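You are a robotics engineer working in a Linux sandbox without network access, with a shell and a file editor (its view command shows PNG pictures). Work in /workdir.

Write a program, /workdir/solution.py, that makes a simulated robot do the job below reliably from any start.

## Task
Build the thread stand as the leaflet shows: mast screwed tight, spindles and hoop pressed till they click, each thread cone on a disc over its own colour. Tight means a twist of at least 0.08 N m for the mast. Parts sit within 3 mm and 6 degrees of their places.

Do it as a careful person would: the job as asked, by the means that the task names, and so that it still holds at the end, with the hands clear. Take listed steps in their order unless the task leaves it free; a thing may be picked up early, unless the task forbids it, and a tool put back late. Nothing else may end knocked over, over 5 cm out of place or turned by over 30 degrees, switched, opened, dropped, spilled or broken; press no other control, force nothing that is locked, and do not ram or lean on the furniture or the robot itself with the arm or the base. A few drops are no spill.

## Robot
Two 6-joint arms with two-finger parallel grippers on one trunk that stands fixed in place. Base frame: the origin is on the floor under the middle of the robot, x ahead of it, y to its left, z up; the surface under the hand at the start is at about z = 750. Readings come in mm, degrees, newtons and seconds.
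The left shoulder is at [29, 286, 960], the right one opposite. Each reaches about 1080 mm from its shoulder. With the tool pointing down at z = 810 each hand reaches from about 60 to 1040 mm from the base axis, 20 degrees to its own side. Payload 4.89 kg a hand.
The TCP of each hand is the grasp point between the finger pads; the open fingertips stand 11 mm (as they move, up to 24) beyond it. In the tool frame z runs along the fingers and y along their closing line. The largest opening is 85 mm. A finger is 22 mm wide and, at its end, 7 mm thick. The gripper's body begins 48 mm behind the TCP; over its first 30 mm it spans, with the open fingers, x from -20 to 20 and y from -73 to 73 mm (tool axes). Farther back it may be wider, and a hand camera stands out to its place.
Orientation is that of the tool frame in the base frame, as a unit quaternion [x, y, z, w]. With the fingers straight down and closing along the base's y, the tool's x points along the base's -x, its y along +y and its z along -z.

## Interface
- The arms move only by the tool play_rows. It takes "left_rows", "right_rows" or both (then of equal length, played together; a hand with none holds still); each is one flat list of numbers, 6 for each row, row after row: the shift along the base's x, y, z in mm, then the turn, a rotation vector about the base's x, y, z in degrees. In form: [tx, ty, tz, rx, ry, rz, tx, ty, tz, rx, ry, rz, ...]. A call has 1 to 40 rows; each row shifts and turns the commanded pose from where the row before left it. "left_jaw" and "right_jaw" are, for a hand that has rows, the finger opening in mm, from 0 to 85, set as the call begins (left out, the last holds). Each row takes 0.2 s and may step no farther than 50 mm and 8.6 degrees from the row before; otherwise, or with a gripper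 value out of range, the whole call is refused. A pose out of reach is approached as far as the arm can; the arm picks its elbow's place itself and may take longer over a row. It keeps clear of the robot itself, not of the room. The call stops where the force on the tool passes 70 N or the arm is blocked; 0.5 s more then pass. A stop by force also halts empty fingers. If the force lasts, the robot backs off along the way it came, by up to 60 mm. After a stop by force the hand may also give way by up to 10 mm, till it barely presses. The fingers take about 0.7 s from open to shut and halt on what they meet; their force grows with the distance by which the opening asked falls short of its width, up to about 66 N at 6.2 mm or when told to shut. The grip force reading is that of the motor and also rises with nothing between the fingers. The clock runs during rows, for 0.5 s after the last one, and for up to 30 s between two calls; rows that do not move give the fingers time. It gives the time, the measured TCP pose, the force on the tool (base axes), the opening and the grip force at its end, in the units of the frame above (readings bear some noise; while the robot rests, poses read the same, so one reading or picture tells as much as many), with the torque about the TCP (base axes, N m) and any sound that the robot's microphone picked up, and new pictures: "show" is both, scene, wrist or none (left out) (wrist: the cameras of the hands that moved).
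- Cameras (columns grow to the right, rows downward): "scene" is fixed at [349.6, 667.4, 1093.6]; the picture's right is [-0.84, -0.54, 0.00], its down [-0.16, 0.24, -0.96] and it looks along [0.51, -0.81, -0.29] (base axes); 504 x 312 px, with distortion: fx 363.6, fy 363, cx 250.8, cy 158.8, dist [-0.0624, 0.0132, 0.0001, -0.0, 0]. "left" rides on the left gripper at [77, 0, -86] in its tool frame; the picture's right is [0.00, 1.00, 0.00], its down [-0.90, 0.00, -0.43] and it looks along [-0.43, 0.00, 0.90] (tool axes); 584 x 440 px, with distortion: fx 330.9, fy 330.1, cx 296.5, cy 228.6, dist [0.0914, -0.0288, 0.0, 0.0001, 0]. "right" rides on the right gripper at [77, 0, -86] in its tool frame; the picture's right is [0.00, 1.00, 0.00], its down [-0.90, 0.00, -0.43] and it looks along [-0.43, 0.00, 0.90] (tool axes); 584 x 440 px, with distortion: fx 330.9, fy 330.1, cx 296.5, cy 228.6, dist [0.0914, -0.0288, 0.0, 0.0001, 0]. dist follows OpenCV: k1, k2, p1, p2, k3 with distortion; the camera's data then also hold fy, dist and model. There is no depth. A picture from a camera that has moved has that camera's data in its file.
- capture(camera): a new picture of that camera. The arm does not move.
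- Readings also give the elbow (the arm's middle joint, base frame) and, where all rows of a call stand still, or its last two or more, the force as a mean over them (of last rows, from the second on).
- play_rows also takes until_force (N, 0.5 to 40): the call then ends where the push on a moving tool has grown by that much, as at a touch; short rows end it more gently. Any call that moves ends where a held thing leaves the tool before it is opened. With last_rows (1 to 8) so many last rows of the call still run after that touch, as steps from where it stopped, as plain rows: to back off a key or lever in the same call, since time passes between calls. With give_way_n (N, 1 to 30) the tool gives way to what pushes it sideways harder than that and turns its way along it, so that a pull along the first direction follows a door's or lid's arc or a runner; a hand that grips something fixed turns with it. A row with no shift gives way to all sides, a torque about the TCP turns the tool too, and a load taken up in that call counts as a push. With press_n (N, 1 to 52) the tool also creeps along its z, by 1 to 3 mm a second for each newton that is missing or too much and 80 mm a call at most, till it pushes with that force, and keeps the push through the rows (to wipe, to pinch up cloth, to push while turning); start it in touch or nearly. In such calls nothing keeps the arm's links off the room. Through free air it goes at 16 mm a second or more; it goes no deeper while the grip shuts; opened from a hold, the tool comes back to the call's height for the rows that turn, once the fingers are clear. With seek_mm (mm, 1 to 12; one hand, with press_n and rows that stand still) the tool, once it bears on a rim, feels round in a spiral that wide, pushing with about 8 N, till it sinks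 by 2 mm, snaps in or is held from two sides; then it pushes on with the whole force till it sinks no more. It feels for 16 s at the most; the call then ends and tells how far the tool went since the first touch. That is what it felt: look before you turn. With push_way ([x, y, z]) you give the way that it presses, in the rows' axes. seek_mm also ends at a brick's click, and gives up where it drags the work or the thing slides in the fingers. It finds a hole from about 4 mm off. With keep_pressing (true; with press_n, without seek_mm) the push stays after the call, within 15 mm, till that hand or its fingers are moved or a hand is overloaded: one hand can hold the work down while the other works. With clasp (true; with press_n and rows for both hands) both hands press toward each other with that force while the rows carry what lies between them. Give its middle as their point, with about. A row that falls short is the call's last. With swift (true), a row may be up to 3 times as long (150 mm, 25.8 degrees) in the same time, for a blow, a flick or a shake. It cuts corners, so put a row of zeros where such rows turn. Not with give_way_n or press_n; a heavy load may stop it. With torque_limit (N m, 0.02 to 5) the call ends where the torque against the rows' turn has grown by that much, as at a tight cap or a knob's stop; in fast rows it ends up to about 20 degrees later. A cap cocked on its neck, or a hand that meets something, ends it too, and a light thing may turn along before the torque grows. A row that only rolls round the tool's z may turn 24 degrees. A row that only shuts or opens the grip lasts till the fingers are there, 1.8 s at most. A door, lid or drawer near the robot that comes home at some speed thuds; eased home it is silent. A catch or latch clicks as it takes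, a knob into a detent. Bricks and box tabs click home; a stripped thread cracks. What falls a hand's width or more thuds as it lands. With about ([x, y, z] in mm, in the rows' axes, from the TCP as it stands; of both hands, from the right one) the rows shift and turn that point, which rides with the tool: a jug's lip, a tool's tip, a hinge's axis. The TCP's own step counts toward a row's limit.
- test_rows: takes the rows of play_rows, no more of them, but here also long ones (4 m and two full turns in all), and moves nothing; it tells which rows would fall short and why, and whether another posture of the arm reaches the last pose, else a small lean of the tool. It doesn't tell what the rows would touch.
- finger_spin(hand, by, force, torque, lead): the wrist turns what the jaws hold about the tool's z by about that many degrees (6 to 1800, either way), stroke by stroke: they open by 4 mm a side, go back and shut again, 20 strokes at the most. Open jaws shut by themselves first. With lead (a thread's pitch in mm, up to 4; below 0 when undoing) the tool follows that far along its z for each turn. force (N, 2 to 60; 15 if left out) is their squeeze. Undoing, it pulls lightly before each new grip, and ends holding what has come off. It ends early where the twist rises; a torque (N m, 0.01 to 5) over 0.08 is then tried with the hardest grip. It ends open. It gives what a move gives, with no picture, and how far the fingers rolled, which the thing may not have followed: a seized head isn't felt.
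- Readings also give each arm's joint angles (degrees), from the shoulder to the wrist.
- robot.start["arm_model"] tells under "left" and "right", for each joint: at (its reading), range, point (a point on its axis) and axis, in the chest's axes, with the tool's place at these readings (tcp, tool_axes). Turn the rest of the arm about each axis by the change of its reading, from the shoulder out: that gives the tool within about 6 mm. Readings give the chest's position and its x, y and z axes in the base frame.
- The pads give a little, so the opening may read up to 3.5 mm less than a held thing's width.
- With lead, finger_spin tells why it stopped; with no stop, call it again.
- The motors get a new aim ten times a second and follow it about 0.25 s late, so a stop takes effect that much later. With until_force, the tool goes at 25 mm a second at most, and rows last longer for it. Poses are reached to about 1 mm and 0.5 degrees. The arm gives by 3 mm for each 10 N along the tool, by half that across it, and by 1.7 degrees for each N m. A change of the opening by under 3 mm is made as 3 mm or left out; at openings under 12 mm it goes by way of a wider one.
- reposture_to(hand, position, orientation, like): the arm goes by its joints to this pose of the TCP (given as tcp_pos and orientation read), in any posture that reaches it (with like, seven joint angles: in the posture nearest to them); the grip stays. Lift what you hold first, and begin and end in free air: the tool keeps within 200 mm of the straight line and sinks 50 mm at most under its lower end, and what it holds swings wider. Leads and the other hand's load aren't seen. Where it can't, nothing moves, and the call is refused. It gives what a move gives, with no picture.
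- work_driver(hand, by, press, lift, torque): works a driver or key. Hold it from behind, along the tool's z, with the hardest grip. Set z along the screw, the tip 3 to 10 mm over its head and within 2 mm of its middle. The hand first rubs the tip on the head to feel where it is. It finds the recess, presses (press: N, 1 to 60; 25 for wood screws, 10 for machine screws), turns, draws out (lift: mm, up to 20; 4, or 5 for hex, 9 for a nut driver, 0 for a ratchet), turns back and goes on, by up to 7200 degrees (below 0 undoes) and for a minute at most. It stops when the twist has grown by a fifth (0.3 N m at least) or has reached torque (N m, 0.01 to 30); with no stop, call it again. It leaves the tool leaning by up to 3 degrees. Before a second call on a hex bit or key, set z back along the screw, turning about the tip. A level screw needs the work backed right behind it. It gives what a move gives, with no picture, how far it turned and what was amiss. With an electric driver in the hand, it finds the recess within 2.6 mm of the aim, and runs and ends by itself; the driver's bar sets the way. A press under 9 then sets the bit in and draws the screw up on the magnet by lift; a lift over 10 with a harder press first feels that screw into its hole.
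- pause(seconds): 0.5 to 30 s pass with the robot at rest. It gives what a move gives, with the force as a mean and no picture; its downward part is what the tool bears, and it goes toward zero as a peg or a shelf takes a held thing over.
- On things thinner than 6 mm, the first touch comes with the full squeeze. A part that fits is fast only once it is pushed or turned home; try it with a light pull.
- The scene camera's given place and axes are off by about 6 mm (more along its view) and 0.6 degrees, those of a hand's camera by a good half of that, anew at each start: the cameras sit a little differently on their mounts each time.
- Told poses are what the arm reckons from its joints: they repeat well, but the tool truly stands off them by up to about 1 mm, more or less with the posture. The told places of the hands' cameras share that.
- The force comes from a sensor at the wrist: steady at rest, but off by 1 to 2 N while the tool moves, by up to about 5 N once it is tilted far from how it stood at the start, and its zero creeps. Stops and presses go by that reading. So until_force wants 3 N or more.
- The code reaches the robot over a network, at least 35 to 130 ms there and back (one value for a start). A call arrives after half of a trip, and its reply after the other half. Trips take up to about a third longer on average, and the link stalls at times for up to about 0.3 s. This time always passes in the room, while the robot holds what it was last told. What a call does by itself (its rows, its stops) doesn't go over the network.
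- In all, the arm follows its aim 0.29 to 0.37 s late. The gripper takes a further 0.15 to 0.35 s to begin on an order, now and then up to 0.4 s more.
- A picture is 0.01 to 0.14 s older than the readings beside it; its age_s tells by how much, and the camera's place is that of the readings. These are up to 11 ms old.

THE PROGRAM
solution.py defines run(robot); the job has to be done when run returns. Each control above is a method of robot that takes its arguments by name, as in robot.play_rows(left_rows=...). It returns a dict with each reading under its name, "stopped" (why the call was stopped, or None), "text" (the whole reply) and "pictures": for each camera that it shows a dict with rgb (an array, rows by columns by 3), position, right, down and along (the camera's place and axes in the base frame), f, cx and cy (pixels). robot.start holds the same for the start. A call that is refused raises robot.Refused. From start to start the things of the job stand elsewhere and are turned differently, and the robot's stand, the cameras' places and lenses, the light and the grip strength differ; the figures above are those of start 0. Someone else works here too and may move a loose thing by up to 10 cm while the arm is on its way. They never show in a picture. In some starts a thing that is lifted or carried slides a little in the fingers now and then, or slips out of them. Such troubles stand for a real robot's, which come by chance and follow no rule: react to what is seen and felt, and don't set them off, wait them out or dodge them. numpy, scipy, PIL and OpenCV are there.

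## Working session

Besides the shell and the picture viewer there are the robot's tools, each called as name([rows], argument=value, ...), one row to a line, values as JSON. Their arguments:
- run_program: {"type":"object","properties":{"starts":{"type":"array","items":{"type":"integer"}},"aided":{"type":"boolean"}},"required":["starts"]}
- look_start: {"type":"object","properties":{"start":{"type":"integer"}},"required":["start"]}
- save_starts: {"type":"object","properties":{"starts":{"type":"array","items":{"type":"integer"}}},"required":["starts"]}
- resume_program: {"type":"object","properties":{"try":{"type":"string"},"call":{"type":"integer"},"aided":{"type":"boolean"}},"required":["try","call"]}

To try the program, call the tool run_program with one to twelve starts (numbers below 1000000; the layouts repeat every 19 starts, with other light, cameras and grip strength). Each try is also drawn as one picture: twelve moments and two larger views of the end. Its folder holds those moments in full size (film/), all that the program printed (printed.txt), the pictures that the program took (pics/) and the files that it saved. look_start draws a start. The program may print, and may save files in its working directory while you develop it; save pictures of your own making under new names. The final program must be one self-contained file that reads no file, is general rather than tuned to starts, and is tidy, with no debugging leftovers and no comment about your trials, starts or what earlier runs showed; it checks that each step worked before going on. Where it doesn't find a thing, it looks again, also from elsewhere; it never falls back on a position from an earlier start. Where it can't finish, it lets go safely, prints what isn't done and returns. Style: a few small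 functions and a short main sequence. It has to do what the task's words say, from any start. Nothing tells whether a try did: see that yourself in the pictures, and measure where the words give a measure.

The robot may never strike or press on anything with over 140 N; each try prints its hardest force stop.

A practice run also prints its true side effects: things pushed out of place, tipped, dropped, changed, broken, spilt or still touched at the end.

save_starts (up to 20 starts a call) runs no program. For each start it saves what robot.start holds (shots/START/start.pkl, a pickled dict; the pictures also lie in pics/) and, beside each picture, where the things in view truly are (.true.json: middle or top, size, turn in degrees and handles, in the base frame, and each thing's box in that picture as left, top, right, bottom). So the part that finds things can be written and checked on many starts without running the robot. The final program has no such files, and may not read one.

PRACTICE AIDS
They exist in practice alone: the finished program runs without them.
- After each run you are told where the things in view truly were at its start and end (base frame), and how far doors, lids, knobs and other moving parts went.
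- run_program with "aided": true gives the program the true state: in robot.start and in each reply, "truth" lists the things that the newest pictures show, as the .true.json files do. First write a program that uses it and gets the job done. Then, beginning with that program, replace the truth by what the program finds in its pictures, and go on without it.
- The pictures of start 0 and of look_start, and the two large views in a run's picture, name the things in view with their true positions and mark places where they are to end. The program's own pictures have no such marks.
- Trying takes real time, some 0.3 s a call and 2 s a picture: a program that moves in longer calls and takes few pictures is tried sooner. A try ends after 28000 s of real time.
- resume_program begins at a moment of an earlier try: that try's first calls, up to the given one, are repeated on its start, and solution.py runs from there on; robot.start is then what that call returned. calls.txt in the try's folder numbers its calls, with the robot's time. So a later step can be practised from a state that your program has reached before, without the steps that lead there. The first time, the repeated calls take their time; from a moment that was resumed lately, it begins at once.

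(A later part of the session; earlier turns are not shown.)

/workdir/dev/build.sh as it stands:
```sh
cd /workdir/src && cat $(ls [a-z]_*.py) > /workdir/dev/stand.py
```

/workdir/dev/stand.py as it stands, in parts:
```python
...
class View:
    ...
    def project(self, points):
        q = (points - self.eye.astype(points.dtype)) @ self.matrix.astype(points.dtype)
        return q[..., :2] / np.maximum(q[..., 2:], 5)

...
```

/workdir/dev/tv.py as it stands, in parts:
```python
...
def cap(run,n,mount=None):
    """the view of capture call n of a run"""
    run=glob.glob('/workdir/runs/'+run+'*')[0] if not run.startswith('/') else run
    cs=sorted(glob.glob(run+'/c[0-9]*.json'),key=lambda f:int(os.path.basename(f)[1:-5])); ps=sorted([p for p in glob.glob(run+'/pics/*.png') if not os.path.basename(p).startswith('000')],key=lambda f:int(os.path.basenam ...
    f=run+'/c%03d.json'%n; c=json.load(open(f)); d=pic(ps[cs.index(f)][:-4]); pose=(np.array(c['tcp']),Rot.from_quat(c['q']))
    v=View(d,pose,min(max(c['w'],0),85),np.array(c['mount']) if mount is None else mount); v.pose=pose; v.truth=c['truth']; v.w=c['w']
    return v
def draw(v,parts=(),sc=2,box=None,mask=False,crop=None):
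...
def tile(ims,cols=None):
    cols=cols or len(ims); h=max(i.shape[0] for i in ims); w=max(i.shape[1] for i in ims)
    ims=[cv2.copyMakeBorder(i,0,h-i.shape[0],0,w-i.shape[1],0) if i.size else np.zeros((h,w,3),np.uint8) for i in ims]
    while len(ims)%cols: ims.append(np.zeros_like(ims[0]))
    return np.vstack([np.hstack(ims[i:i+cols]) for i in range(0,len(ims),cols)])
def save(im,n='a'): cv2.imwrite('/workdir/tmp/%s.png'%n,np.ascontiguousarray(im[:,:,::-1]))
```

```bash
cd /workdir; cat src/f_job.py
```

```text
# ---------------------------------------------------------------- knowing where things are

CAMERA, SIGHT = np.array([77, 0, -86]), unit(np.array([-.43, 0, .9]))
COUNTS = {MAST: 1, SPINDLE: 6, DISC: 6, CONE: 6, HOOP: 1}


class Work:
    """The arms, the base, the parts mounted on it (in its axes) and the loose parts.

    bounds are the lowest and highest x and y of the job's things as first seen. blocked are tool poses
    that the hand could not get to.
    """

    def __init__(self, robot):
        self.arms = [Arm(robot, 'right'), Arm(robot, 'left')]
        self.busy, self.base, self.bounds = self.arms[0], None, None
        self.mounted, self.loose, self.blocked = [], [], []

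    def parts(self):
        return [part.carried(self.base.pose) for part in self.mounted] + self.loose

    def missing(self, shape):
        return COUNTS[shape] - sum(part.shape is shape for part in self.mounted + self.loose)

    def other(self, arm):
        return self.arms[arm is self.arms[0]]

    def nearest_arm(self, place):
        return min(self.arms, key=lambda arm: np.linalg.norm(arm.shoulder - place))

    def cloud(self, without=None):
        """Points on the things that a hand has to keep clear of."""
        if self.base is None:
            return np.zeros((1, 3))
        sockets = [self.base.points(circle(socket + 27 * UP, 10, 8)[0]) for socket in SOCKETS]
        return np.vstack(sockets + [part.cloud() for part in [self.base] + self.parts() if part is not without])

    def park(self, arm):
        place = np.array([500, arm.shoulder[1], 1080])
        if np.linalg.norm(arm.pose[0] - place) > 10:
            arm.travel((place, pointing(0)), self.cloud())

    def go(self, arm, pose, jaw=None):
        """Takes a hand to a pose. The other gets out of its way, unless it holds something out."""
        other = self.other(arm)
        if not other.load:
            self.park(other)
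        self.busy = arm
        arm.travel(pose, np.vstack([self.cloud(), other.cloud()]), jaw)

    def view(self, arm, target, heading, pitch, distance):
        """A picture of a place from a heading, pitch degrees off the vertical."""
        tool = pointing(heading, pitch - 25.5)
        self.go(arm, arm.within_reach((target - tool.apply(CAMERA + distance * SIGHT), tool)), None if arm.load else 85)
        return arm.look()

    def views(self, arm, centre):
        target = np.array([centre[0] + 30, centre[1], 790])
        return [self.view(arm, target, *way) for way in ((-45, 35, 370), (0, 18, 390), (45, 35, 370))]


def check_base(work, arm, view, base):
    """Fits the base anew in a picture, near where it is thought to be; False if it is not there."""
    for part in [part.carried(base.pose) for part in work.mounted] + ([arm.held] if arm.load else []):
        view.hide(part.cloud())
    base = refine(Part(BASE, [*base.foot[:2], TABLE], base.rotation), [view], freedom(3, 3, 0, 0, 0, 1), (6, 4, 2.5, 1.5))
    if is_seen(base, [view], BASE.match):
        work.base = base
    return work.base is base


def seek_base(work, arm):
    """Looks for the base from one place after another; it keeps the turn that its colours give it."""
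    last = work.base or Part(BASE, [780, 0, TABLE])
    for shift, heading in (((0, 0), 0), ((0, 120), 30), ((0, -120), -30), ((130, 0), 0), ((-130, 0), 0)):
        view = work.view(arm, last.foot + [*shift, 0], heading, 28, 440)
        if check_base(work, arm, view, find_base(view, last.rotation)):
            if arm.colours is not None:
                work.base = max((work.base.turned(angle) for angle in range(0, 360, 60)),
                                key=lambda base: (tint(patch_colours(base, [view])) * tint(arm.colours)).sum())
            return
    raise Trouble('the base is nowhere to be seen')


def measure_base(work, arm, is_near):
    """Calibrates the arm's camera on the base: from all round or, when it is near, by rolling the hand above it."""
    seek_base(work, arm)
    if is_near:
        poses = [(work.base.foot + height * UP, pointing(way * heading)) for height, way in ((260, 1), (150, -1)) for heading in (-120, 0, 120)]
        views = [work.go(arm, arm.within_reach(pose)) or arm.look() for pose in poses]
    else:
        views = [work.view(arm, work.base.foot + 10 * level(heading), heading, pitch, distance)
                 for heading, pitch, distance in ((-90, 25.5, 350), (-20, 45, 400), (20, 10, 330), (90, 25.5, 350))]
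    base, mount = calibrate(work.base, arm.mount, views, .1 if is_near else 1)
    if not all(is_seen(base, [view], BASE.match) for view in views):
        raise Trouble('the base cannot be measured')
    work.base, arm.mount, arm.colours = base, mount, patch_colours(base, views)


def search(work, shapes, place):
    """Looks at a place, and then at others ever farther off, till all loose parts of these shapes are known."""
    others = work.base.foot + grid([-100, 120], [-440, -220, 0, 220, 440], [0])
    for centre in [place, *sorted(others, key=lambda other: np.linalg.norm(other - place))]:
        if not any(map(work.missing, shapes)):
            return
        arm = work.nearest_arm(centre)
        views = work.views(arm, centre)
        for shape in filter(work.missing, shapes):
            work.loose += find_parts(shape, views, centre, work.missing(shape), work.parts(), arm.colours)


def survey(work):
    """Finds the parts on both sides of the base."""
    search(work, [DISC, CONE], work.base.foot + [-60, 235, 0])
    search(work, [MAST, SPINDLE, HOOP], work.base.foot + [-60, -225, 0])
    work.bounds = work.cloud()[:, :2].min(0), work.cloud()[:, :2].max(0)


def is_on(work, seat, views):
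    """Whether the pictures show the part on its seat, or resting just above it."""
    parts = [seat.raised(height).carried(work.base.pose) for height in (0, seat.shape.rest * (seat.shape is not DISC))]
    parts = [refine(part, views, freedom(1, 1, 1, 1, 1, 0)) for part in parts]
    return any(is_seen(part, views) and stands_out(part, views) for part in parts)


# ---------------------------------------------------------------- choosing grasps

def tool_for(part, held, angle=0):
    """The tool pose that brings a held part to where part is, turned about its axis by an angle."""
    tool = part.rotation * spin(angle) * held.rotation.inv()
    return part.foot - tool.apply(held.foot), tool


def overhang(work, places, tools, opening):
    """How far the low parts of the hand stand out beyond the job's things, where there may be others."""
    x, y, z = np.moveaxis(places[..., None] + tools.as_matrix() @ lattice(hand_boxes(opening)).T, 1, 0)
    low, high = work.bounds
    beyond = np.max([x - high[0] - 25, y - high[1] + 10, low[1] - y + 10, 0 * x], 0)
    return np.minimum(beyond, np.maximum(TABLE + 140 - z, 0) * 2).max(1)


def awkwardness(work, arm, poses, opening, cloud, rise):
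    """For each pose a cost that is infinite if it, or the way up from it, is out of reach or has no room."""
    places, tools = poses
    cost = np.abs(heading_of(tools)) / 60 + lean(-tools.apply(UP)) / 8 + overhang(work, places, tools, opening) / 2
    for place, tool in work.blocked:
        apart = np.min([(tools * (tool * spin(flip)).inv()).magnitude() for flip in (0, 180)], 0)
        cost += 40 * np.exp(-(apart / .6) ** 2) * (np.linalg.norm(places - place, axis=1) < 50)
    able = arm.reaches(places, tools) & arm.reaches(places + rise * UP, tools)
    if able.any():
        room = arm.room(places[able], tools[able], opening, cloud)
        cost[able] += np.where(room > 1, 2 * np.maximum(12 - room, 0), np.inf)
    return np.where(able, cost, np.inf)


def best_grasp(work, arm, part, tilt, cloud):
    """The cost of the best grasp with the fingers tilted so much to the part's axis, and the part in that grasp."""
    shape = part.shape
    tools = swing(part.axis) * pointing(np.degrees(np.arctan2(*part.axis[1::-1])) + np.arange(0, 360, 15), tilt)
    fingers, tip = tools.apply(UP), fingertip(shape.width)
    grip = shape.waist if abs(tilt) == 90 else shape.grip
    places = part.foot + grip * part.axis - (tip - min(12, grip - 1)) * fingers
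    tips = grid([-11, 11], [-shape.width / 2 - 9, shape.width / 2 + 9], [tip])
    sunk = part.cloud()[:, 2].min() + 1 - places[:, 2] - (tools.as_matrix()[:, 2] @ tips.T).min(1)
    shallow = np.maximum(sunk, 0) / np.maximum(-fingers[:, 2], .1)
    places -= shallow[:, None] * fingers
    cost = np.where(shallow < min(12, grip - 1) - 1, shallow, np.inf)
    cost += awkwardness(work, arm, (places, tools), shape.width + PLAY, cloud, 50)
    best = np.argmin(cost)
    return cost[best], part.carried(inverse((places[best], tools[best])))


def best_placing(work, arm, held, goal, cloud, opening=None):
    """The cost of the best way to bring a held part to a goal, and the tool's pose for it."""
    places, tools = tool_for(goal, held, np.arange(0., 360, held.shape.period))
    opening = held.shape.width + PLAY if opening is None else opening
    cost = awkwardness(work, arm, (places, tools), opening, cloud, held.shape.entry + 25)
    best = np.argmin(cost)
    return cost[best], (places[best], tools[best])


def resting(work, seat):
    return seat.raised(seat.shape.rest).carried(work.base.pose)


def held_out(work, arm, shape):
    """Where an arm holds a part out for the other to take it by its top."""
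    axis = unit(np.array([0, -arm.sign, 1.]))
    return Part(shape, [work.base.foot[0] - 60, 0, 1020] - axis * shape.height / 2, swing(axis))


def plan(work, part, seat):
    """The arm and the grasp that suit best to take a part, and whether it is then handed over; or None."""
    cloud, best = work.cloud(without=part), (np.inf, None)
    tilts = (90, -90) * bool(part.shape.waist and lean(part.axis) > 25) + (0, 8, -8, 16, -16, 25, -25, 35, -35, 45, -45)
    for tilt, arm in itertools.product(tilts, work.arms):
        by_side = abs(tilt) == 90
        cost = (10 if by_side else abs(tilt) / 2) + 10 * (arm is not work.nearest_arm(part.foot))
        if cost < best[0]:
            grasping, held = best_grasp(work, arm, part, tilt, cloud)
            cost += grasping
        if cost < best[0]:
            cost += best_placing(work, arm, held, held_out(work, arm, part.shape) if by_side else resting(work, seat), cloud)[0]
            best = min(best, (cost, (arm, held, by_side)), key=lambda option: option[0])
    return best[1]


# ---------------------------------------------------------------- taking and placing

def recheck(part, view, radius):
    """The part as a close picture shows it, within a radius of where it was."""
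    feet = part.foot + np.pad(spots_round(np.zeros(2), radius, 1), ((0, 0), (0, 1)))
    score = scores(part.shape, feet, np.tile(part.axis, (len(feet), 1)), [view]) - .01 * np.linalg.norm(feet - part.foot, axis=1)
    seen = refine(Part(part.shape, feet[np.argmax(score)], part.rotation, part.colour), [view], freedom(2, 2, 0, 0, 0, 0), (2.5, 1.5))
    if not is_seen(seen, [view]):
        raise Trouble(f'the {part.shape.name} is not where it was')
    return seen


def take(work, arm, part, held):
    """Grips a loose part as planned and lifts it."""
    work.go(arm, backed(tool_for(part, held), 70), part.shape.width + PLAY)
    work.loose.remove(part)
    part = recheck(part, arm.look(), 9)
    pose = tool_for(part, held)
    arm.follow([backed(pose, 62), pose], 4.5, until_force=5)
    if np.linalg.norm(arm.pose[0] - pose[0]) > (9 if lean(part.axis) > 70 else 3):
        work.blocked.append(pose)
        raise Trouble(f'the hand met something on its way to the {part.shape.name}')
    arm.grip(recheck(part, arm.look(), 3).carried(inverse(arm.pose)))
    arm.move(raised(arm.pose, 44), step=20)


def has_slid(arm, view):
    return fit_load(arm.load, [view.riding()])[1] > .12


def measure_load(work, arm):
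    """Finds out how the load sits in the fingers, from pictures against several backgrounds."""
    views = []
    for height in (50, 80, 110):
        work.go(arm, arm.within_reach(raised(arm.origin, height)))
        views.append(arm.look().riding())
    arm.load = fit_load(arm.load, views)[0]


def hand_over(work, giver):
    """Passes a part that is held by its side to the other hand, which takes it by its top."""
    taker, shape = work.other(giver), giver.load.shape
    work.go(giver, best_placing(work, giver, giver.load, held_out(work, giver, shape), work.cloud())[1])
    cost, held = best_grasp(work, taker, giver.held, 0, np.vstack([work.cloud(), giver.cloud()]))
    work.go(taker, backed(tool_for(giver.held, held), 110), shape.width + PLAY)
    if cost == np.inf or taker.feel(tool_for(giver.held, held)):
        raise Trouble(f'the {shape.name} cannot be handed over')
    taker.grip(held)
    giver.let_go(110)
    measure_load(work, taker)
    return taker


def fetch(work, seat):
    """Takes up a part for a seat, one that stands near if there is a choice, and gives the arm that holds it."""
    parts = [part for part in work.loose if part.shape is seat.shape and part.colour == seat.colour]
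    for part in sorted(parts, key=lambda part: part.foot[0] + 20 * lean(part.axis)):
        choice = plan(work, part, seat)
        if choice:
            arm, held, by_side = choice
            take(work, arm, part, held)
            if by_side:
                return hand_over(work, arm)
            if has_slid(arm, arm.look()):
                measure_load(work, arm)
            return arm
    raise Trouble(f'there is no {seat.shape.name} to be had')


def hover(work, arm, seat, is_measured):
    """Brings the load just over its seat, checks load and base, and gives the tool pose at which it will rest."""
    shape = seat.shape
    cost, pose = best_placing(work, arm, arm.load, resting(work, seat), work.cloud())
    if cost == np.inf:
        raise Trouble(f'there is no room to put the {shape.name} on')
    work.go(arm, raised(pose, shape.entry - shape.rest + 20))
    view, expected = arm.look(), resting(work, seat)
    if not is_measured and has_slid(arm, view):
        raise Trouble(f'the {shape.name} has slid in the fingers')
    if not check_base(work, arm, view, work.base):
        seek_base(work, arm)
        raise Trouble('the base has moved')
    return tool_for(resting(work, seat), expected.carried(inverse(pose)))


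def thread_bites(arm):
    """Gives the mast a part of a turn and tries it with a light pull."""
    about = (arm.held.foot - arm.pose[0]).tolist()
    arm.play([[0, 0, -1, 0, 0, 0]] + [[0, 0, -.03, 0, 0, -8]] * 15 + [[0] * 6] * 2, about=about)
    return arm.feel(raised(arm.pose, 7), step=1.5, force=9)


def is_caught(arm):
    """Whether the load's foot is held from both sides, as in a hole."""
    side, forces = arm.pose[1].apply([0, 1, 0]), []
    for shift in (3 * side + UP, -6 * side, 3 * side - UP):
        arm.play([np.r_[shift, 0, 0, 0], *np.zeros((2, 6))])
        forces.append(arm.read('ft_force') @ side)
    return forces[1] - forces[0] > 4


def lower(arm, rest):
    """Lowers the load from just over its seat till it rests there; True if it is on."""
    shape, unloaded = arm.load.shape, arm.read('ft_force')
    above = shape.entry - shape.rest
    arm.move(raised(rest, above + 7), raised(rest, above + 6))
    for _ in range(3):
        touched = arm.feel(raised(rest, -6), step=3 if above < 20 else 4.5)
        height = arm.pose[0][2] - rest[0][2]
        arm.relax(unloaded)
        if not 12 < height < above - 10:
            break
        rest = np.r_[arm.pose[0][:2], rest[0][2]], rest[1]
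    if shape is MAST:
        return touched and height < 6 and thread_bites(arm)
    if shape in (SPINDLE, HOOP) and touched:
        arm.press(.45 * float(arm.read('finger_force')))
        return arm.clicked or (is_caught(arm) if shape is SPINDLE else arm.pose[0][2] - rest[0][2] < 5)
    return height < 12 and (touched or shape is DISC)


def put_on(work, arm, seat):
    """Sets the load on its seat and lets go. Where that fails it tries a little to each side, then measures the load."""
    for attempt, (radius, count) in enumerate([(1.5, 4), (1.5, 4), (3, 8), (2, 6)]):
        try:
            if attempt:
                measure_load(work, arm)
            rest = hover(work, arm, seat, attempt > 0)
            unloaded, arm.clicked = arm.read('ft_force'), False
            if any(lower(arm, (rest[0] + shift, rest[1])) for shift in [0, *circle(0, radius, count)[0]]):
                arm.relax(unloaded)
                work.mounted.append(seat)
                return arm.let_go()
            arm.move(raised(rest, seat.shape.entry - seat.shape.rest + 20))
        except Trouble as trouble:
            if not arm.load:
                raise
            print(f'Trying again: {trouble}.')
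    raise Trouble(f'the {seat.shape.name} does not go on')


def press_home(work, arm, seat):
    """Presses on a part's top with shut fingers till it clicks."""
    pusher = Part(DISC, (fingertip(0) + seat.shape.height) * UP, pointing(0).inv())
    cost, pose = best_placing(work, arm, pusher, resting(work, seat).raised(4), work.cloud(), 0)
    work.go(arm, raised(pose, 20), 0)
    for force in (30, 41, 52, 52):
        if not arm.clicked and arm.feel(raised(pose, -seat.shape.rest - 8), step=3):
            arm.press(force)
        arm.move(raised(pose, 3))
    arm.move(raised(pose, 30))
    if not arm.clicked:
        raise Trouble(f'the {seat.shape.name} does not click')


def screw_tight(work, arm, seat):
    """Takes the mast from straight above and turns it till it is tight."""
    pose = resting(work, seat).foot + 160 * UP, pointing(0)
    work.go(arm, raised(pose, 70), MAST.width + PLAY)
    for _ in range(0 if arm.feel(pose) else 6):
        arm.reply = arm.robot.finger_spin(hand=arm.side, by=1800, force=20, torque=.13, lead=1.25)
        if 'torque' in (arm.reply['stopped'] or ''):
            return arm.let_go()
        if arm.opening < 5:
            break
    raise Trouble('the mast does not get tight')


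def mount(work, seat):
    """Brings a part to its seat, unless it is there already, and makes it fast."""
    if seat not in work.mounted:
        put_on(work, fetch(work, seat), seat)
    arm = work.busy
    if seat.shape is MAST:
        screw_tight(work, arm, seat)
    elif seat.shape in (SPINDLE, HOOP):
        if not arm.clicked:
            press_home(work, arm, seat)
    elif not is_on(work, seat, [arm.look()]):
        raise Trouble(f'the {seat.shape.name} is not to be seen on its spindle')


def draw_base_near(work):
    """Slides the base toward the robot by its boss till both hands can work on it from straight above."""
    for _ in range(3):
        base = work.base
        way = max(base.foot[0] - arm.shoulder[0] - np.sqrt(800 ** 2 - (base.foot[1] - arm.shoulder[1]) ** 2) for arm in work.arms)
        if way < 12:
            return
        arm = work.nearest_arm(base.foot)
        poses = [(base.foot + (41 + tilt / 5) * UP - tilt / 4 * level(-60 * arm.sign), pointing(-60 * arm.sign, tilt)) for tilt in range(0, 25, 4)]
        pose = next((pose for pose in poses if arm.reaches(*raised(pose, 20))), poses[-1])
        work.go(arm, backed(pose, 70), BASE.width + PLAY)
        if check_base(work, arm, arm.look(), base) and not arm.feel(pose):
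            arm.jaw(BASE.width - 8)
            arm.move((pose[0] - [way, 0, 0], pose[1]), step=12)
            work.base = base.moved(np.r_[-way, 0, 0, 0, 0, 0])
        arm.let_go()
        seek_base(work, arm)


# ---------------------------------------------------------------- the job

def seats(work):
    """The seats in the base's axes, in the leaflet's order. The hoop's spokes point at red and every second patch."""
    red = int(np.argmax(tint(work.arms[0].colours) @ [1, -1, -1]))
    tipped = {part.colour: lean(part.axis) for part in work.loose}
    ring = [Part(shape, socket + height * UP) for shape, height in ((SPINDLE, 16), (DISC, 31)) for socket in SOCKETS]
    cones = [Part(CONE, SOCKETS[k] + 41 * UP, colour=k) for k in sorted(range(6), key=lambda k: tipped.get(k, 180))]
    return [Part(MAST, 28 * UP), *ring, *cones, Part(HOOP, 198 * UP, spin(60. * red))]


def free_hands(work):
    """Sets down what a hand holds where it was taken, and draws the hands back."""
    for arm in sorted(work.arms, key=lambda arm: bool(arm.load)):
        if arm.load:
            work.go(arm, raised(arm.origin, 50))
            arm.feel(raised(arm.origin, -2))
        if arm.load or arm is work.busy:
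            arm.let_go()


def take_stock(work, seat):
    """After a mishap: finds the base, sees whether the seat is taken, and finds the loose parts of its shape anew."""
    place = work.busy.pose[0] * [1, 1, 0] + TABLE * UP
    arm = work.nearest_arm(work.base.foot)
    seek_base(work, arm)
    work.mounted = [part for part in work.mounted if part is not seat]
    work.mounted += [seat] * int(is_on(work, seat, work.views(arm, work.base.foot - [30, 0, 0])))
    work.loose = [part for part in work.loose if part.shape is not seat.shape or np.linalg.norm(part.foot - place) > 150]
    search(work, [seat.shape], place)


def insist(work, step, *args):
    """Does a step; where it goes wrong, clears up and does it again."""
    for attempt in range(8):
        try:
            if attempt:
                free_hands(work)
            if attempt and step is mount:
                take_stock(work, *args)
            return step(work, *args)
        except Trouble as trouble:
            print(f'Trying again: {trouble}.')
    raise Trouble('it went wrong too often')


def run(robot):
    work, todo = Work(robot), None
    try:
        for arm in work.arms:
            insist(work, measure_base, arm, False)
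        insist(work, survey)
        insist(work, draw_base_near)
        for arm in work.arms[::-1]:
            insist(work, measure_base, arm, True)
        todo = seats(work)
        while todo:
            insist(work, mount, todo[0])
            todo.pop(0)
    except (Trouble, robot.Refused) as trouble:
        print(f'Stopped: {trouble}. Not mounted: {", ".join(seat.shape.name for seat in todo) if todo else "everything"}.')
    free_hands(work)
    for arm in work.arms:
        work.park(arm)
```

```bash
cd /workdir; cat dev/r1.py; echo ------; cat dev/harness.py; echo ------; cat dev/tv.py; ls dev; nproc; free -g
```

```text
from tv import *
from harness import sections
def show(run,ns,centre,sh,out):
    V=[cap(run,n) for n in ns]; t=time.time(); R=sorted(lying_rods(sh,V,np.array([*centre,750.]),1),key=lambda p:-likeness(p.outline,V)); t=time.time()-t
    print(run,ns[0],'%.0fs'%t,*['| %s l%.0f m%.2f %s'%(p.middle.round(0),lean(p.axis),likeness(p.outline,V),sections(p,V)) for p in R[:3]])
    for v in V[::2]:
        c=np.clip(v.project(R[0].middle).astype(int),[70,60],[510,380]); out.append(draw(v,R[:1],2,crop=(c[0]-70,c[1]-60,c[0]+70,c[1]+60)))
if __name__=='__main__':
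    o=[]
    show('018_start62',(152,154,156),(674,-125),SPINDLE,o)
    show('018_start62',(260,262,264),(674,-125),SPINDLE,o)
    show('017_start67',(119,121,123),(700,10),SPINDLE,o)
    show('017_start64',(118,120,122),(700,10),SPINDLE,o)
    show('017_start70',(151,153,155),(680,-130),SPINDLE,o)
    save(tile(o,5))
------
"""dev only: runs stand.py with a log of calls and of what the functions found"""
import sys, time, traceback, pickle, json, numpy as np
import stand as S
np.set_printoptions(precision=1,suppress=True,linewidth=200,floatmode='fixed')
LOG=open('log.txt','w'); STATE={'truth':[],'n':0,'t':0}
def say(*a): print(*a,file=LOG,flush=True)
def P(p):
    if p is None: return 'None'
    e=''
    T=[t for t in STATE['truth'] if p.shape.name in t['name'].split()[-1]]
    if T:
        c=p.middle if p.shape is not S.BASE else p.foot+[0,0,18]
        d=min((c-t['centre'] for t in T),key=np.linalg.norm); e=' err%s'%d
    return '%s%s%s l%.0f h%.0f%s'%(p.shape.name,'' if p.colour is None else p.colour,p.foot,S.lean(p.axis),S.heading_of(p.rotation*S.pointing(0)),e)
def sections(p,vs): return [round(float(S.scores(p.shape,p.foot[None],p.axis[None],vs,k,'fine')[0]),2) for k in p.shape.ends]+([round(float(S.rod_scores(p.shape,p.middle[None],p.axis,np.linspace(-.4,.4,20)*p.shape.height,vs,'fine')[0]),2)] if p.shape in S.RODS else [])
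CONF=json.load(open('/workdir/dev/conf.json'))
class Bot:
    def play_rows(s,**kw):
        """dev only: lets the load fall on purpose in the middle of a carry"""
        h='left' if 'left_rows' in kw else 'right'; arm=[a for a in STATE['work'].arms if a.side==h][0]; rows=kw[h+'_rows']; play=s.__getattr__('play_rows')
        if arm.load and sys._getframe(4).f_code.co_name=='travel' and sys._getframe(6).f_code.co_name=='hover' and len(rows)>36:
            name=arm.load.shape.name; s.count[name]=s.count.get(name,0)+1
            if s.count[name] in s.drops.get(name,()):
                k=int(s.rng.integers(1,len(rows)//6-1)); say('INJECT',name,k,len(rows)//6)
                play(**{h+'_rows':rows[:6*k]}); play(**{h+'_rows':rows[6*k:6*k+6]+[0.]*12,h+'_jaw':arm.load.shape.width+10})
                r=play(**{h+'_rows':[0.]*30,h+'_jaw':max(arm.load.shape.width-10,0)}); return {**r,'stopped':'the held thing left the tool'}
        return play(**kw)
    def __init__(s,r):
        s.rng=np.random.default_rng(int(sum(r.start['right_tcp_pos'])*10+sum(r.start['chest position'])*100)+CONF.get('seed',0)); s.count={}
        s.drops={k:[int(x) for x in s.rng.choice(np.arange(1,v[1]+1),v[0],replace=False)] for k,v in CONF.get('drop',{}).items()}; s.r=r; s.start=r.start; s.Refused=r.Refused; STATE['truth']=r.start.get('truth',[]); STATE['last']=r.start
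    def __getattr__(s,name):
        def call(**kw):
            r=out=getattr(s.r,name)(**kw); STATE['n']+=1
            if name=='capture': r={**STATE['last'],**r,'text':''}
            STATE['t']=r['clock']; STATE['last']=r
            if r.get('truth'): STATE['truth']=r['truth']
            h=kw.get('hand') or kw.get('camera') or ('left' if 'left_rows' in kw else 'right')
            if h=='scene': return r
            opts={k.split('_',1)[1] if k.startswith(h) else k:(len(v)//6 if k.endswith('rows') else round(v,1) if isinstance(v,float) else v) for k,v in kw.items() if k not in('hand','camera','about','push_way')}
            lines=[l[:260] for l in r['text'].split('\n') if l and not l.startswith(('left_','right_','chest','clock','truth','pictures','left joints','right joints')) and 'joints allow' not in l and 'stops so far' not in l]
            R=S.Rot.from_quat(r[h+'_orientation'])
            if name!='capture': say('  #%d t%.0f %s %s'%(STATE['n'],r['clock'],h[0],name[:4]),' '.join('%s=%s'%x for x in opts.items()),np.array(r[h+'_tcp_pos']),'h%.0f l%.0f'%(S.heading_of(R),S.lean(-R.apply(S.UP))),'F',np.array(r[h+'_ft_force']),'Mz',r[h+'_moment'][2],'w',r[h+'_grip_width'],r[h+'_finger_force'],lines or '')
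            if name=='capture':
                say('  #%d picture'%STATE['n']); json.dump({'tcp':r[h+'_tcp_pos'],'q':r[h+'_orientation'],'w':r[h+'_grip_width'],'truth':r.get('truth',[]),'mount':[a.mount.tolist() for a in STATE['work'].arms if a.side==h][0]},open('c%03d.json'%STATE['n'],'w'))
            return out
        return call
def spy(name,show):
    f=getattr(S,name,None)
    if f is None: return
    def g(*a,**k):
        t=time.process_time(); out=f(*a,**k); t=time.process_time()-t
        try: say(name,show(out,*a),'(%.1fs)'%t if t>.5 else '')
        except Exception as e: say(name,'?',repr(e))
        return out
    setattr(S,name,g)
def run(robot,main=None):
    W=S.Work.__init__
    def init(s,r): W(s,r); STATE['work']=s
    S.Work.__init__=init
    L=lambda p,vs:' m%.2f'%S.likeness(p.outline,vs)
    spy('calibrate',lambda o,b,m,vs,d:P(o[0])+' '+str(np.round(o[1],2).tolist())+''.join(L(o[0],[v]) for v in vs))
    spy('find_parts',lambda o,sh,vs,c,n,*a:'%s %d/%d\n     '%(sh.name,len(o),n)+'\n     '.join(P(p)+L(p,vs)+(str(sections(p,vs)) if sh.height>100 else '') for p in o))
    spy('plan',lambda o,w,p,g:P(p)+' -> '+('None' if o is None else o[0].side+' held '+str(o[1].foot)+' t%.0f'%(180-S.lean(o[1].axis))+' side'*o[2]))
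    spy('recheck',lambda o,p,v,r:P(o)+' d%s'%(o.foot-p.foot)[:2]+L(o,[v]))
    spy('fit_load',lambda o,l,vs:'n%d gain %.2f d%s sw%.1f '%(len(vs),o[1],o[0].foot-l.foot,(o[0].rotation*l.rotation.inv()).as_rotvec(degrees=True)[1])+str(sections(o[0],vs))+' '+P(o[0].carried(vs[-1].pose)))
    spy('check_base',lambda o,w,a,v,b:str(o)+' '+P(w.base)+L(w.base,[v]))
    spy('hover',lambda o,*a:'rest %s'%o[0])
    spy('thread_bites',lambda o,*a:o)
    spy('is_caught',lambda o,*a:o)
    seats=S.seats; S.seats=lambda w:[x for x in seats(w) if x.shape.name in CONF.get('shapes',[x.shape.name])]
    spy('lower',lambda o,*a:o)
    spy('is_on',lambda o,*a:o)
    seen=S.is_seen
    def is_seen(p,vs,*a):
        o=seen(p,vs,*a); who=sys._getframe(1).f_code.co_name; up=sys._getframe(2).f_code.co_name
        if up=='is_on' or (not o and who in('recheck','check_base','<genexpr>') and up!='detect'): say('is_seen',o,P(p),L(p,vs),sections(p,vs))
        return o
    S.is_seen=is_seen
    def loud(*a):
        say('PRINT',*a); print('t%.0f'%STATE['t'],*a)
    S.print=loud
    t=time.time()
    try: (main or S.run)(Bot(robot))
    except Exception: say(traceback.format_exc()); print(traceback.format_exc()[-300:])
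    say('END real %.0f cpu %.0f sim %.0f'%(time.time()-t,time.process_time(),STATE['t']))
------
import sys; sys.path.insert(0,'/workdir/dev')
import json, glob, time, os, numpy as np, cv2
import stand as S
from stand import *
np.set_printoptions(precision=2,suppress=True,linewidth=170)
def pic(path):
    d=json.load(open(path+'.json')); d['rgb']=cv2.imread(path+'.png')[:,:,::-1].copy()
    for k in ('position','right','down','along'): d[k]=np.array(d[k])
    return d
def cap(run,n,mount=None):
    """the view of capture call n of a run"""
    run=glob.glob('/workdir/runs/'+run+'*')[0] if not run.startswith('/') else run
    cs=sorted(glob.glob(run+'/c[0-9]*.json'),key=lambda f:int(os.path.basename(f)[1:-5])); ps=sorted([p for p in glob.glob(run+'/pics/*.png') if not os.path.basename(p).startswith('000')],key=lambda f:int(os.path.basename(f).split('_')[0]))
    f=run+'/c%03d.json'%n; c=json.load(open(f)); d=pic(ps[cs.index(f)][:-4]); pose=(np.array(c['tcp']),Rot.from_quat(c['q']))
    v=View(d,pose,min(max(c['w'],0),85),np.array(c['mount']) if mount is None else mount); v.pose=pose; v.truth=c['truth']; v.w=c['w']
    return v
def draw(v,parts=(),sc=2,box=None,mask=False,crop=None):
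    im=np.clip(v.image*1.25,0,255)
    if mask: im[v.free<.5]=im[v.free<.5]*.7+[70,0,0]
    im=cv2.resize(im.astype(np.uint8),None,fx=sc,fy=sc,interpolation=cv2.INTER_CUBIC); U=[]
    for p in parts:
        P,T,s=p.outline(v.eye) if hasattr(p,'outline') else p
        uv=(v.project(P[s])+.5)*sc-.5; U.append(uv)
        for q in uv:
            if np.abs(q).max()<1e4: cv2.circle(im,(int(round(q[0]*8)),int(round(q[1]*8))),8,(0,255,255),-1,cv2.LINE_AA,3)
    if crop: x0,y0,x1,y1=[int(c*sc) for c in crop]; return im[y0:y1,x0:x1]
    if box and U:
        uv=np.vstack(U); lo=np.maximum(uv.min(0)-box,0).astype(int); hi=np.maximum(uv.max(0)+box,lo+2).astype(int); im=im[lo[1]:hi[1],lo[0]:hi[0]]
    return im
def tile(ims,cols=None):
    cols=cols or len(ims); h=max(i.shape[0] for i in ims); w=max(i.shape[1] for i in ims)
    ims=[cv2.copyMakeBorder(i,0,h-i.shape[0],0,w-i.shape[1],0) if i.size else np.zeros((h,w,3),np.uint8) for i in ims]
    while len(ims)%cols: ims.append(np.zeros_like(ims[0]))
    return np.vstack([np.hstack(ims[i:i+cols]) for i in range(0,len(ims),cols)])
def save(im,n='a'): cv2.imwrite('/workdir/tmp/%s.png'%n,np.ascontiguousarray(im[:,:,::-1]))
__pycache__
arm0.py
build.sh
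conf.json
e1.py
e2.py
e3.py
e4.py
e5.py
e6.py
fit0.py
harness.py
lg
m1.py
m2.py
m3.py
m4.py
m5.py
m6.py
m7.py
m8.py
m9.py
mock.py
py
r1.py
sheet.py
stand.py
stub.py
t1.py
t2.py
t3.py
tr
tv.py
v
vt.py
2
               total        used        free      shared  buff/cache   available
Mem:               3           0           3           0           0           3
Swap:              0           0           0
```

```bash
cd /workdir; cat dev/mock.py; cat dev/t3.py
```

```text
"""dev only: a kinematic stand-in for the robot, to catch plain errors offline. usage: mock.py layout [drop-at-nth-carry] [seed]"""
import sys,os,json,pickle,glob; sys.path.insert(0,'/workdir/dev')
lay=int(sys.argv[1]); DROP=int(sys.argv[2]) if len(sys.argv)>2 else -1; SEED=int(sys.argv[3]) if len(sys.argv)>3 else 0
os.makedirs('/workdir/tmp/m%d_%d_%d'%(lay,DROP,SEED),exist_ok=True); os.chdir('/workdir/tmp/m%d_%d_%d'%(lay,DROP,SEED))
import numpy as np, cv2, harness; cv2.setNumThreads(1)
from stand import *
rng=np.random.default_rng(SEED)
NAMES=['green','cream','red','blue','purple','yellow']; COL=[(45,110,55),(200,190,165),(165,40,40),(35,80,165),(100,45,135),(190,160,35)]
class Mock:
    class Refused(Exception): pass
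    def __init__(s):
        st=pickle.load(open('/workdir/shots/%d/start.pkl'%lay,'rb')); T={}
        for f in glob.glob('/workdir/shots/%d/pics/*.true.json'%lay):
            d=json.load(open(f)); d=d if isinstance(d,list) else [v for v in d.values() if isinstance(v,list)][0]
            for t in d: T[t['name'],tuple(t['centre'])]=t
        s.parts=[]
        for t in T.values():
            c=np.array(t['centre'])
            if 'base' in t['name']: s.base=Part(BASE,[*c[:2],750],spin(t['yaw']))
            elif 'spindle' in t['name']: s.parts+=[Part(SPINDLE,[c[0]+d,c[1],762]) for d in (0,55)]
            else:
                sh=DISC if 'disc' in t['name'] else CONE; ax=UP
                if t['tilt']: ax=turn(t['tilt']*level((185. if t['tilt']>80 else 170. if sh is CONE or c[1]>250 else 0.)+(180 if t['tilt']>80 else 0))).apply(UP)
                s.parts.append(Part(sh,c-ax*sh.height/2,swing(ax),None if sh is DISC else NAMES.index(t['name'].split()[0])))
        m=np.mean([p.foot for p in s.parts if p.shape is SPINDLE],0); l=np.median([p.foot for p in s.parts if p.shape in(DISC,CONE)],0)
        s.parts+=[Part(MAST,[m[0]+92.5,m[1],758]),Part(HOOP,[m[0]-150+rng.uniform(-20,20),m[1]+rng.uniform(-80,85),758],spin(rng.uniform(0,120)))]
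        s.trays=[(m[0]-200,m[0]+125,m[1]-95,m[1]+95),(l[0]-150,l[0]+150,l[1]-100,l[1]+100)]
        s.p={h:np.array(st[h+'_tcp_pos'],float) for h in('left','right')}; s.R={h:Rot.from_quat(st[h+'_orientation']) for h in s.p}; s.w={h:85. for h in s.p}; s.ask=dict(s.w)
        s.held={h:None for h in s.p}; s.t=0; s.on=[]; s.carries=0; s.st=st; s.minroom=99
        s.start={**st,**s.reply()}; s.arm={h:Arm(s,h) for h in s.p}
    def all(s): return s.parts+[p.carried(s.base.pose) for p in s.on]+[p.carried((s.p[h],s.R[h])) for h,p in s.held.items() if p and p.shape is not BASE]
    def reply(s,stopped=None,text=''):
        r={'clock':s.t,'stopped':stopped,'text':text+('stopped: '+stopped if stopped else '')}
        for h in s.p: r.update({h+'_tcp_pos':s.p[h].round(1).tolist(),h+'_orientation':s.R[h].as_quat().tolist(),h+'_ft_force':[0,0,0],h+'_moment':[0,0,0],h+'_grip_width':s.w[h],h+'_finger_force':50. if s.held[h] else 0})
        return r
    def seat(s,p):
        l=p.carried(inverse(s.base.pose)); z={MAST:36,HOOP:199.5,SPINDLE:22,DISC:31,CONE:41}.get(p.shape)
        for c in ([np.zeros(3)] if p.shape in(MAST,HOOP) else SOCKETS):
            if np.hypot(*(l.foot-c)[:2])<2.5 and lean(l.axis)<8: return Part(p.shape,c+z*UP,spin(heading_of(l.rotation*pointing(0))),p.colour)
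    def floor(s,p):
        return 764.5 if np.hypot(*(p.middle-s.base.foot)[:2])<100 else 758 if any(a<p.middle[0]<b and c<p.middle[1]<d for a,b,c,d in s.trays) else 750
    def jaw(s,h,w):
        pose=s.p[h],s.R[h]; s.ask[h]=w
        if s.held[h] and w>s.w[h]:
            p=s.held[h].carried(pose); s.held[h]=None
            if any(s.held.values()): pass
            elif p.shape is BASE: s.base=Part(BASE,[*p.foot[:2],750],spin(heading_of(p.rotation*pointing(0))))
            elif s.seat(p): s.on.append(s.seat(p))
            else: s.parts.append(p.moved(np.r_[0,0,s.floor(p)-p.cloud()[:,2].min(),0,0,0]) if p.shape is not SPINDLE or lean(p.axis)>20 else p); harness.say('MOCK set down',harness.P(p))
        elif not s.held[h] and w<s.w[h]:
            for p in s.parts+[s.base]+[q.carried((s.p[k],s.R[k])) for k,q in s.held.items() if q]:
                l=p.carried(inverse(pose)); q=l.points(np.outer(np.arange(15 if p is s.base else 0,p.shape.height+.1),UP))
                ok=(np.abs(q[:,0])<11)&(np.abs(q[:,1])<s.w[h]/2)&(q[:,2]<fingertip(p.shape.width))&(q[:,2]>-12)
                if ok.sum()>2 and w<p.shape.width<s.w[h]:
                    s.held[h]=l.moved(np.r_[0,-q[ok,1].mean(),0,0,0,0]); s.w[h]=float(p.shape.width)
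                    if p is not s.base: s.parts=[x for x in s.parts if x is not p]; s.carries+=1; s.dropat=rng.uniform(1,6)+s.t if s.carries==DROP else 1e9
                    return
        if not s.held[h]: s.w[h]=w
    def play_rows(s,seek_mm=None,until_force=None,press_n=None,about=None,push_way=None,torque_limit=None,**kw):
        h='left' if 'left_rows' in kw else 'right'; rows=np.reshape(kw[h+'_rows'],(-1,6))
        if len(rows)>40 or np.linalg.norm(rows[:,:3],axis=1).max()>50 or np.linalg.norm(rows[:,3:],axis=1).max()>8.6: raise s.Refused('rows')
        if h+'_jaw' in kw: s.jaw(h,kw[h+'_jaw'])
        s.t+=.5
        if press_n: return s.reply(text='heard: snap' if press_n>20 else '')
        if until_force and s.w[h]==0 and not s.held[h]: return s.reply('touch')
        a=None if about is None else s.R[h].inv().apply(about)
        for r in rows:
            s.t+=.2; R=turn(r[3:])*s.R[h]; p=s.p[h]+r[:3]
            if a is not None: p=p+s.R[h].apply(a)-R.apply(a)
            st=np.linalg.norm(s.arm[h].wrist(p,R)[0]-s.arm[h].shoulder)
            if st>815: return s.reply('out of reach')
            c=s.held[h] and s.held[h].carried((p,R))
            if c and c.shape is not BASE and until_force:
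                low=(s.seat(c).foot[2]+750-c.foot[2]) if s.seat(c) else s.floor(c)-c.cloud()[:,2].min()
                if r[2]<0 and low>0: s.p[h]=p+low*UP; return s.reply('touch')
                if r[2]>0 and c.shape is MAST and s.seat(c): return s.reply('touch')
            s.p[h],s.R[h]=p,R
            if c and c.shape is BASE: s.base=c
            if c and c.shape is not BASE and s.t>s.dropat and not s.seat(c):
                s.held[h]=None; s.w[h]=s.ask[h]; ax=UP if c.shape in(DISC,HOOP) else level(rng.uniform(0,360))
                q=Part(c.shape,c.middle-ax*c.shape.height/2+[*rng.normal(0,25,2),0],swing(ax),c.colour); q=q.moved(np.r_[0,0,s.floor(q)-q.cloud()[:,2].min(),0,0,0]); s.parts.append(q)
                harness.say('MOCK dropped',harness.P(q),q.axis); return s.reply('the held thing left the tool')
            cl=np.vstack([x.cloud() for x in s.parts+[q.carried(s.base.pose) for q in s.on]])
            room=s.arm[h].room(p[None],Rot.concatenate([R]),s.w[h],cl)[0]
            if room<1.5 and s.w[h]>0: harness.say('MOCK room',room)
        return s.reply()
    def finger_spin(s,hand,**kw):
        s.on=[p if p.shape is not MAST else Part(MAST,28*UP) for p in s.on]; s.w[hand]=24.; return s.reply('the twist at the wrist rose to the torque asked for')
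    def capture(s,camera):
        h=camera; R=s.R[h]; al=unit(np.array([-.43,0,.903])); ax=R.apply([[0,1,0],np.cross(al,[0,1,0]),al]); eye=s.p[h]+R.apply([77,0,-86])
        im=np.zeros((880,1168,3),np.uint8); im[:]=(125,120,140)
        def poly(P,c):
            q=(P-eye)@ax.T
            if q[:,2].min()>10: cv2.fillConvexPoly(im,cv2.convexHull(np.int32(((q[:,:2]/q[:,2:]*331+[292,220]+.5)*2-.5)*16)),c,cv2.LINE_8,4)
        for a,b,c,d in s.trays:
            for x,y in grid(np.linspace(a,b,6)[:-1],np.linspace(c,d,6)[:-1]): poly(grid([x,x+(b-a)/5],[y,y+(d-c)/5],[758]),(160,125,80))
        def solid(p,cols):
            pr=p.shape.profile; segs=list(enumerate(zip(pr,pr[1:]))); hh=(eye-p.foot)@p.axis
            for k,((z0,r0),(z1,r1)) in sorted(segs,key=lambda e:-abs((e[1][0][0]+e[1][1][0])/2-hh)):
                if z1-z0<.5: continue
                A,B=(p.points(circle(z*UP,r,48)[0]) for z,r in((z0,r0),(z1,r1))); c=np.array(cols[min(k,len(cols)-1)],float)
                poly(np.vstack([A,B]),(c*.8).tolist()); poly(B if hh>z1 else A if hh<z0 else A[:1],c.tolist())
                if p.shape is BASE and k==0:
                    for (P,_),c in zip(PATCHES,COL): poly(p.points(P),c)
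            if p.shape in(DISC,CONE) and hh>p.shape.height: poly(p.points(circle(p.shape.height*UP,4.7,24)[0]),(10,10,10))
        solid(s.base,[(60,66,72),0,(150,150,150)])
        for p in sorted(s.all(),key=lambda p:(p.shape is not DISC,-np.linalg.norm(p.middle-eye))):
            if p.shape is HOOP:
                I,O=(p.points(circle(4.2*UP,r,48)[0]) for r in(62.2,65.4))
                for k in range(48): poly(np.array([I[k],I[k-1],O[k],O[k-1]]),(190,190,190))
                for a in(0.,120.,240.): poly(p.points(spin(a).apply(grid([10,63],[-1.8,1.8],[4.2]))),(190,190,190))
            solid(p,{DISC:[(45,45,48)],HOOP:[(45,45,48)],CONE:[(200,200,200),0,COL[p.colour or 0],COL[p.colour or 0],(200,200,200)]}.get(p.shape,[(115,110,105)]))
        for b in hand_boxes(s.w[h])[:8]: poly(s.p[h]+R.apply(lattice([b])),(30,30,30))
        im=np.clip(cv2.resize(im,(584,440),interpolation=cv2.INTER_AREA)+rng.normal(0,2,(440,584,3)),0,255).astype(np.uint8)
        if os.environ.get('PICS'): cv2.imwrite('%03d.png'%(harness.STATE['n']+1),im[:,:,::-1])
        return {'pictures':{h:dict(rgb=im,position=eye+ax.T@[1,-2,4],right=ax[0],down=ax[1],along=ax[2],f=331,fy=331,cx=292,cy=220,dist=np.zeros(5))}}
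m=Mock(); n=len(m.parts); harness.run(m)
ok=len(m.on)==20 and all(np.linalg.norm(p.foot[:2]-SOCKETS[p.colour][:2])<1 for p in m.on if p.shape is CONE)
print('layout',lay,DROP,SEED,'parts',n,'mounted',len(m.on),'OK' if ok else 'FAIL','sim %.0f'%m.t,'tight',sum('MOCK room' in l for l in open('log.txt')))
from tv import *
import re
def surveys(pat):
    for f in sorted(glob.glob('/workdir/runs/%s/log.txt'%pat)):
        run=f.split('/')[-2]; N=[]; done=set()
        for l in open(f):
            m=re.search(r'#(\d+) picture',l)
            if m: N.append(int(m.group(1)))
            m=re.match(r'calibrate base\[(.*?)\] l0 h(-?\d+)',l)
            if m: base=Part(BASE,np.array(m.group(1).split(),float),spin(float(m.group(2)))); cal=N[-4:]
            m=re.match(r'find_parts (disc|mast)',l)
            if m and m.group(1) not in done: done.add(m.group(1)); yield run,m.group(1),N[-3:],base,cal
def err(p,V):
    T=[t for v in V for t in v.truth if p.shape.name in t['name'].split()[-1]]
    if not T: return np.zeros(3),0
    t=min(T,key=lambda t:np.linalg.norm(t['centre']-p.middle)); return p.middle-t['centre'],t['tilt']
if __name__=='__main__':
  for run,kind,N,base,cal in list(surveys('01[034]*'))[int(sys.argv[1])::2]:
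    V=[cap(run,n) for n in N]; col=patch_colours(base,[cap(run,n,V[0].picture is None or None) for n in cal]); known=[]; t=time.time(); out=''
    for sh,n in ((DISC,6),(CONE,6)) if kind=='disc' else ((MAST,1),(SPINDLE,6),(HOOP,1)):
        if sh.name not in sys.argv[2:]: continue
        F=find_parts(sh,V,base.foot+[-60,235 if kind=='disc' else -225,0],n,known,col); known+=F
        out+=' %s %d m%.2f'%(sh.name,len(F),min([likeness(p.outline,V) for p in F]+[1]))
        for p in F:
            e,tl=err(p,V)
            if (np.linalg.norm(e)>2.5 and not 45<np.linalg.norm(e)<65) or lean(p.axis)>1 or tl>2: out+=' [e%s l%.0f true%d m%.2f]'%(e.round(1),lean(p.axis),tl,likeness(p.outline,V))
    if out: print(run[4:],int(run[9:])%19,out,'%.0fs'%(time.time()-t))
```

```bash
cd /workdir; sh dev/build.sh; cat > dev/r2.py <<'E'
from tv import *
o=[]
for run,ns,c in (('018_start62',(152,154,156),(700,-137,770)),('017_start64',(118,120,122),(684,-65,767))):
    for n in ns:
        v=cap(run,n); u=np.clip(v.project(np.array(c,float)).astype(int),[80,65],[500,370]); o.append(draw(v,[],3,crop=(u[0]-80,u[1]-65,u[0]+80,u[1]+65)))
    print([t for t in v.truth if 'spindle' in t['name']])
save(tile(o,3))
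E
dev/py dev/r2.py | cut -c1-1500
```

```text
[{'name': 'spindle', 'centre': [789.0, -45.0, 817.0], 'size': [18.0, 18.0, 102.0], 'yaw': -3.0, 'tilt': 1, 'foot_top_z': [766.0, 868.0]}, {'name': 'spindle', 'centre': [761.0, 12.0, 817.0], 'size': [18.0, 18.0, 102.0], 'yaw': -34.0, 'tilt': 0, 'foot_top_z': [766.0, 868.0]}, {'name': 'spindle', 'centre': [695.0, -136.0, 775.0], 'size': [18.0, 18.0, 102.0], 'yaw': -144.0, 'tilt': 78, 'foot_top_z': [752.0, 797.0]}]
[{'name': 'spindle', 'centre': [780.0, 64.0, 817.0], 'size': [18.0, 18.0, 102.0], 'yaw': -146.0, 'tilt': 2, 'foot_top_z': [766.0, 869.0]}, {'name': 'spindle', 'centre': [678.0, -65.0, 768.0], 'size': [18.0, 18.0, 102.0], 'yaw': -176.0, 'tilt': 75, 'foot_top_z': [746.0, 791.0]}, {'name': 'spindle', 'centre': [723.0, 91.0, 817.0], 'size': [18.0, 18.0, 102.0], 'yaw': 43.0, 'tilt': 1, 'foot_top_z': [766.0, 868.0]}]
```

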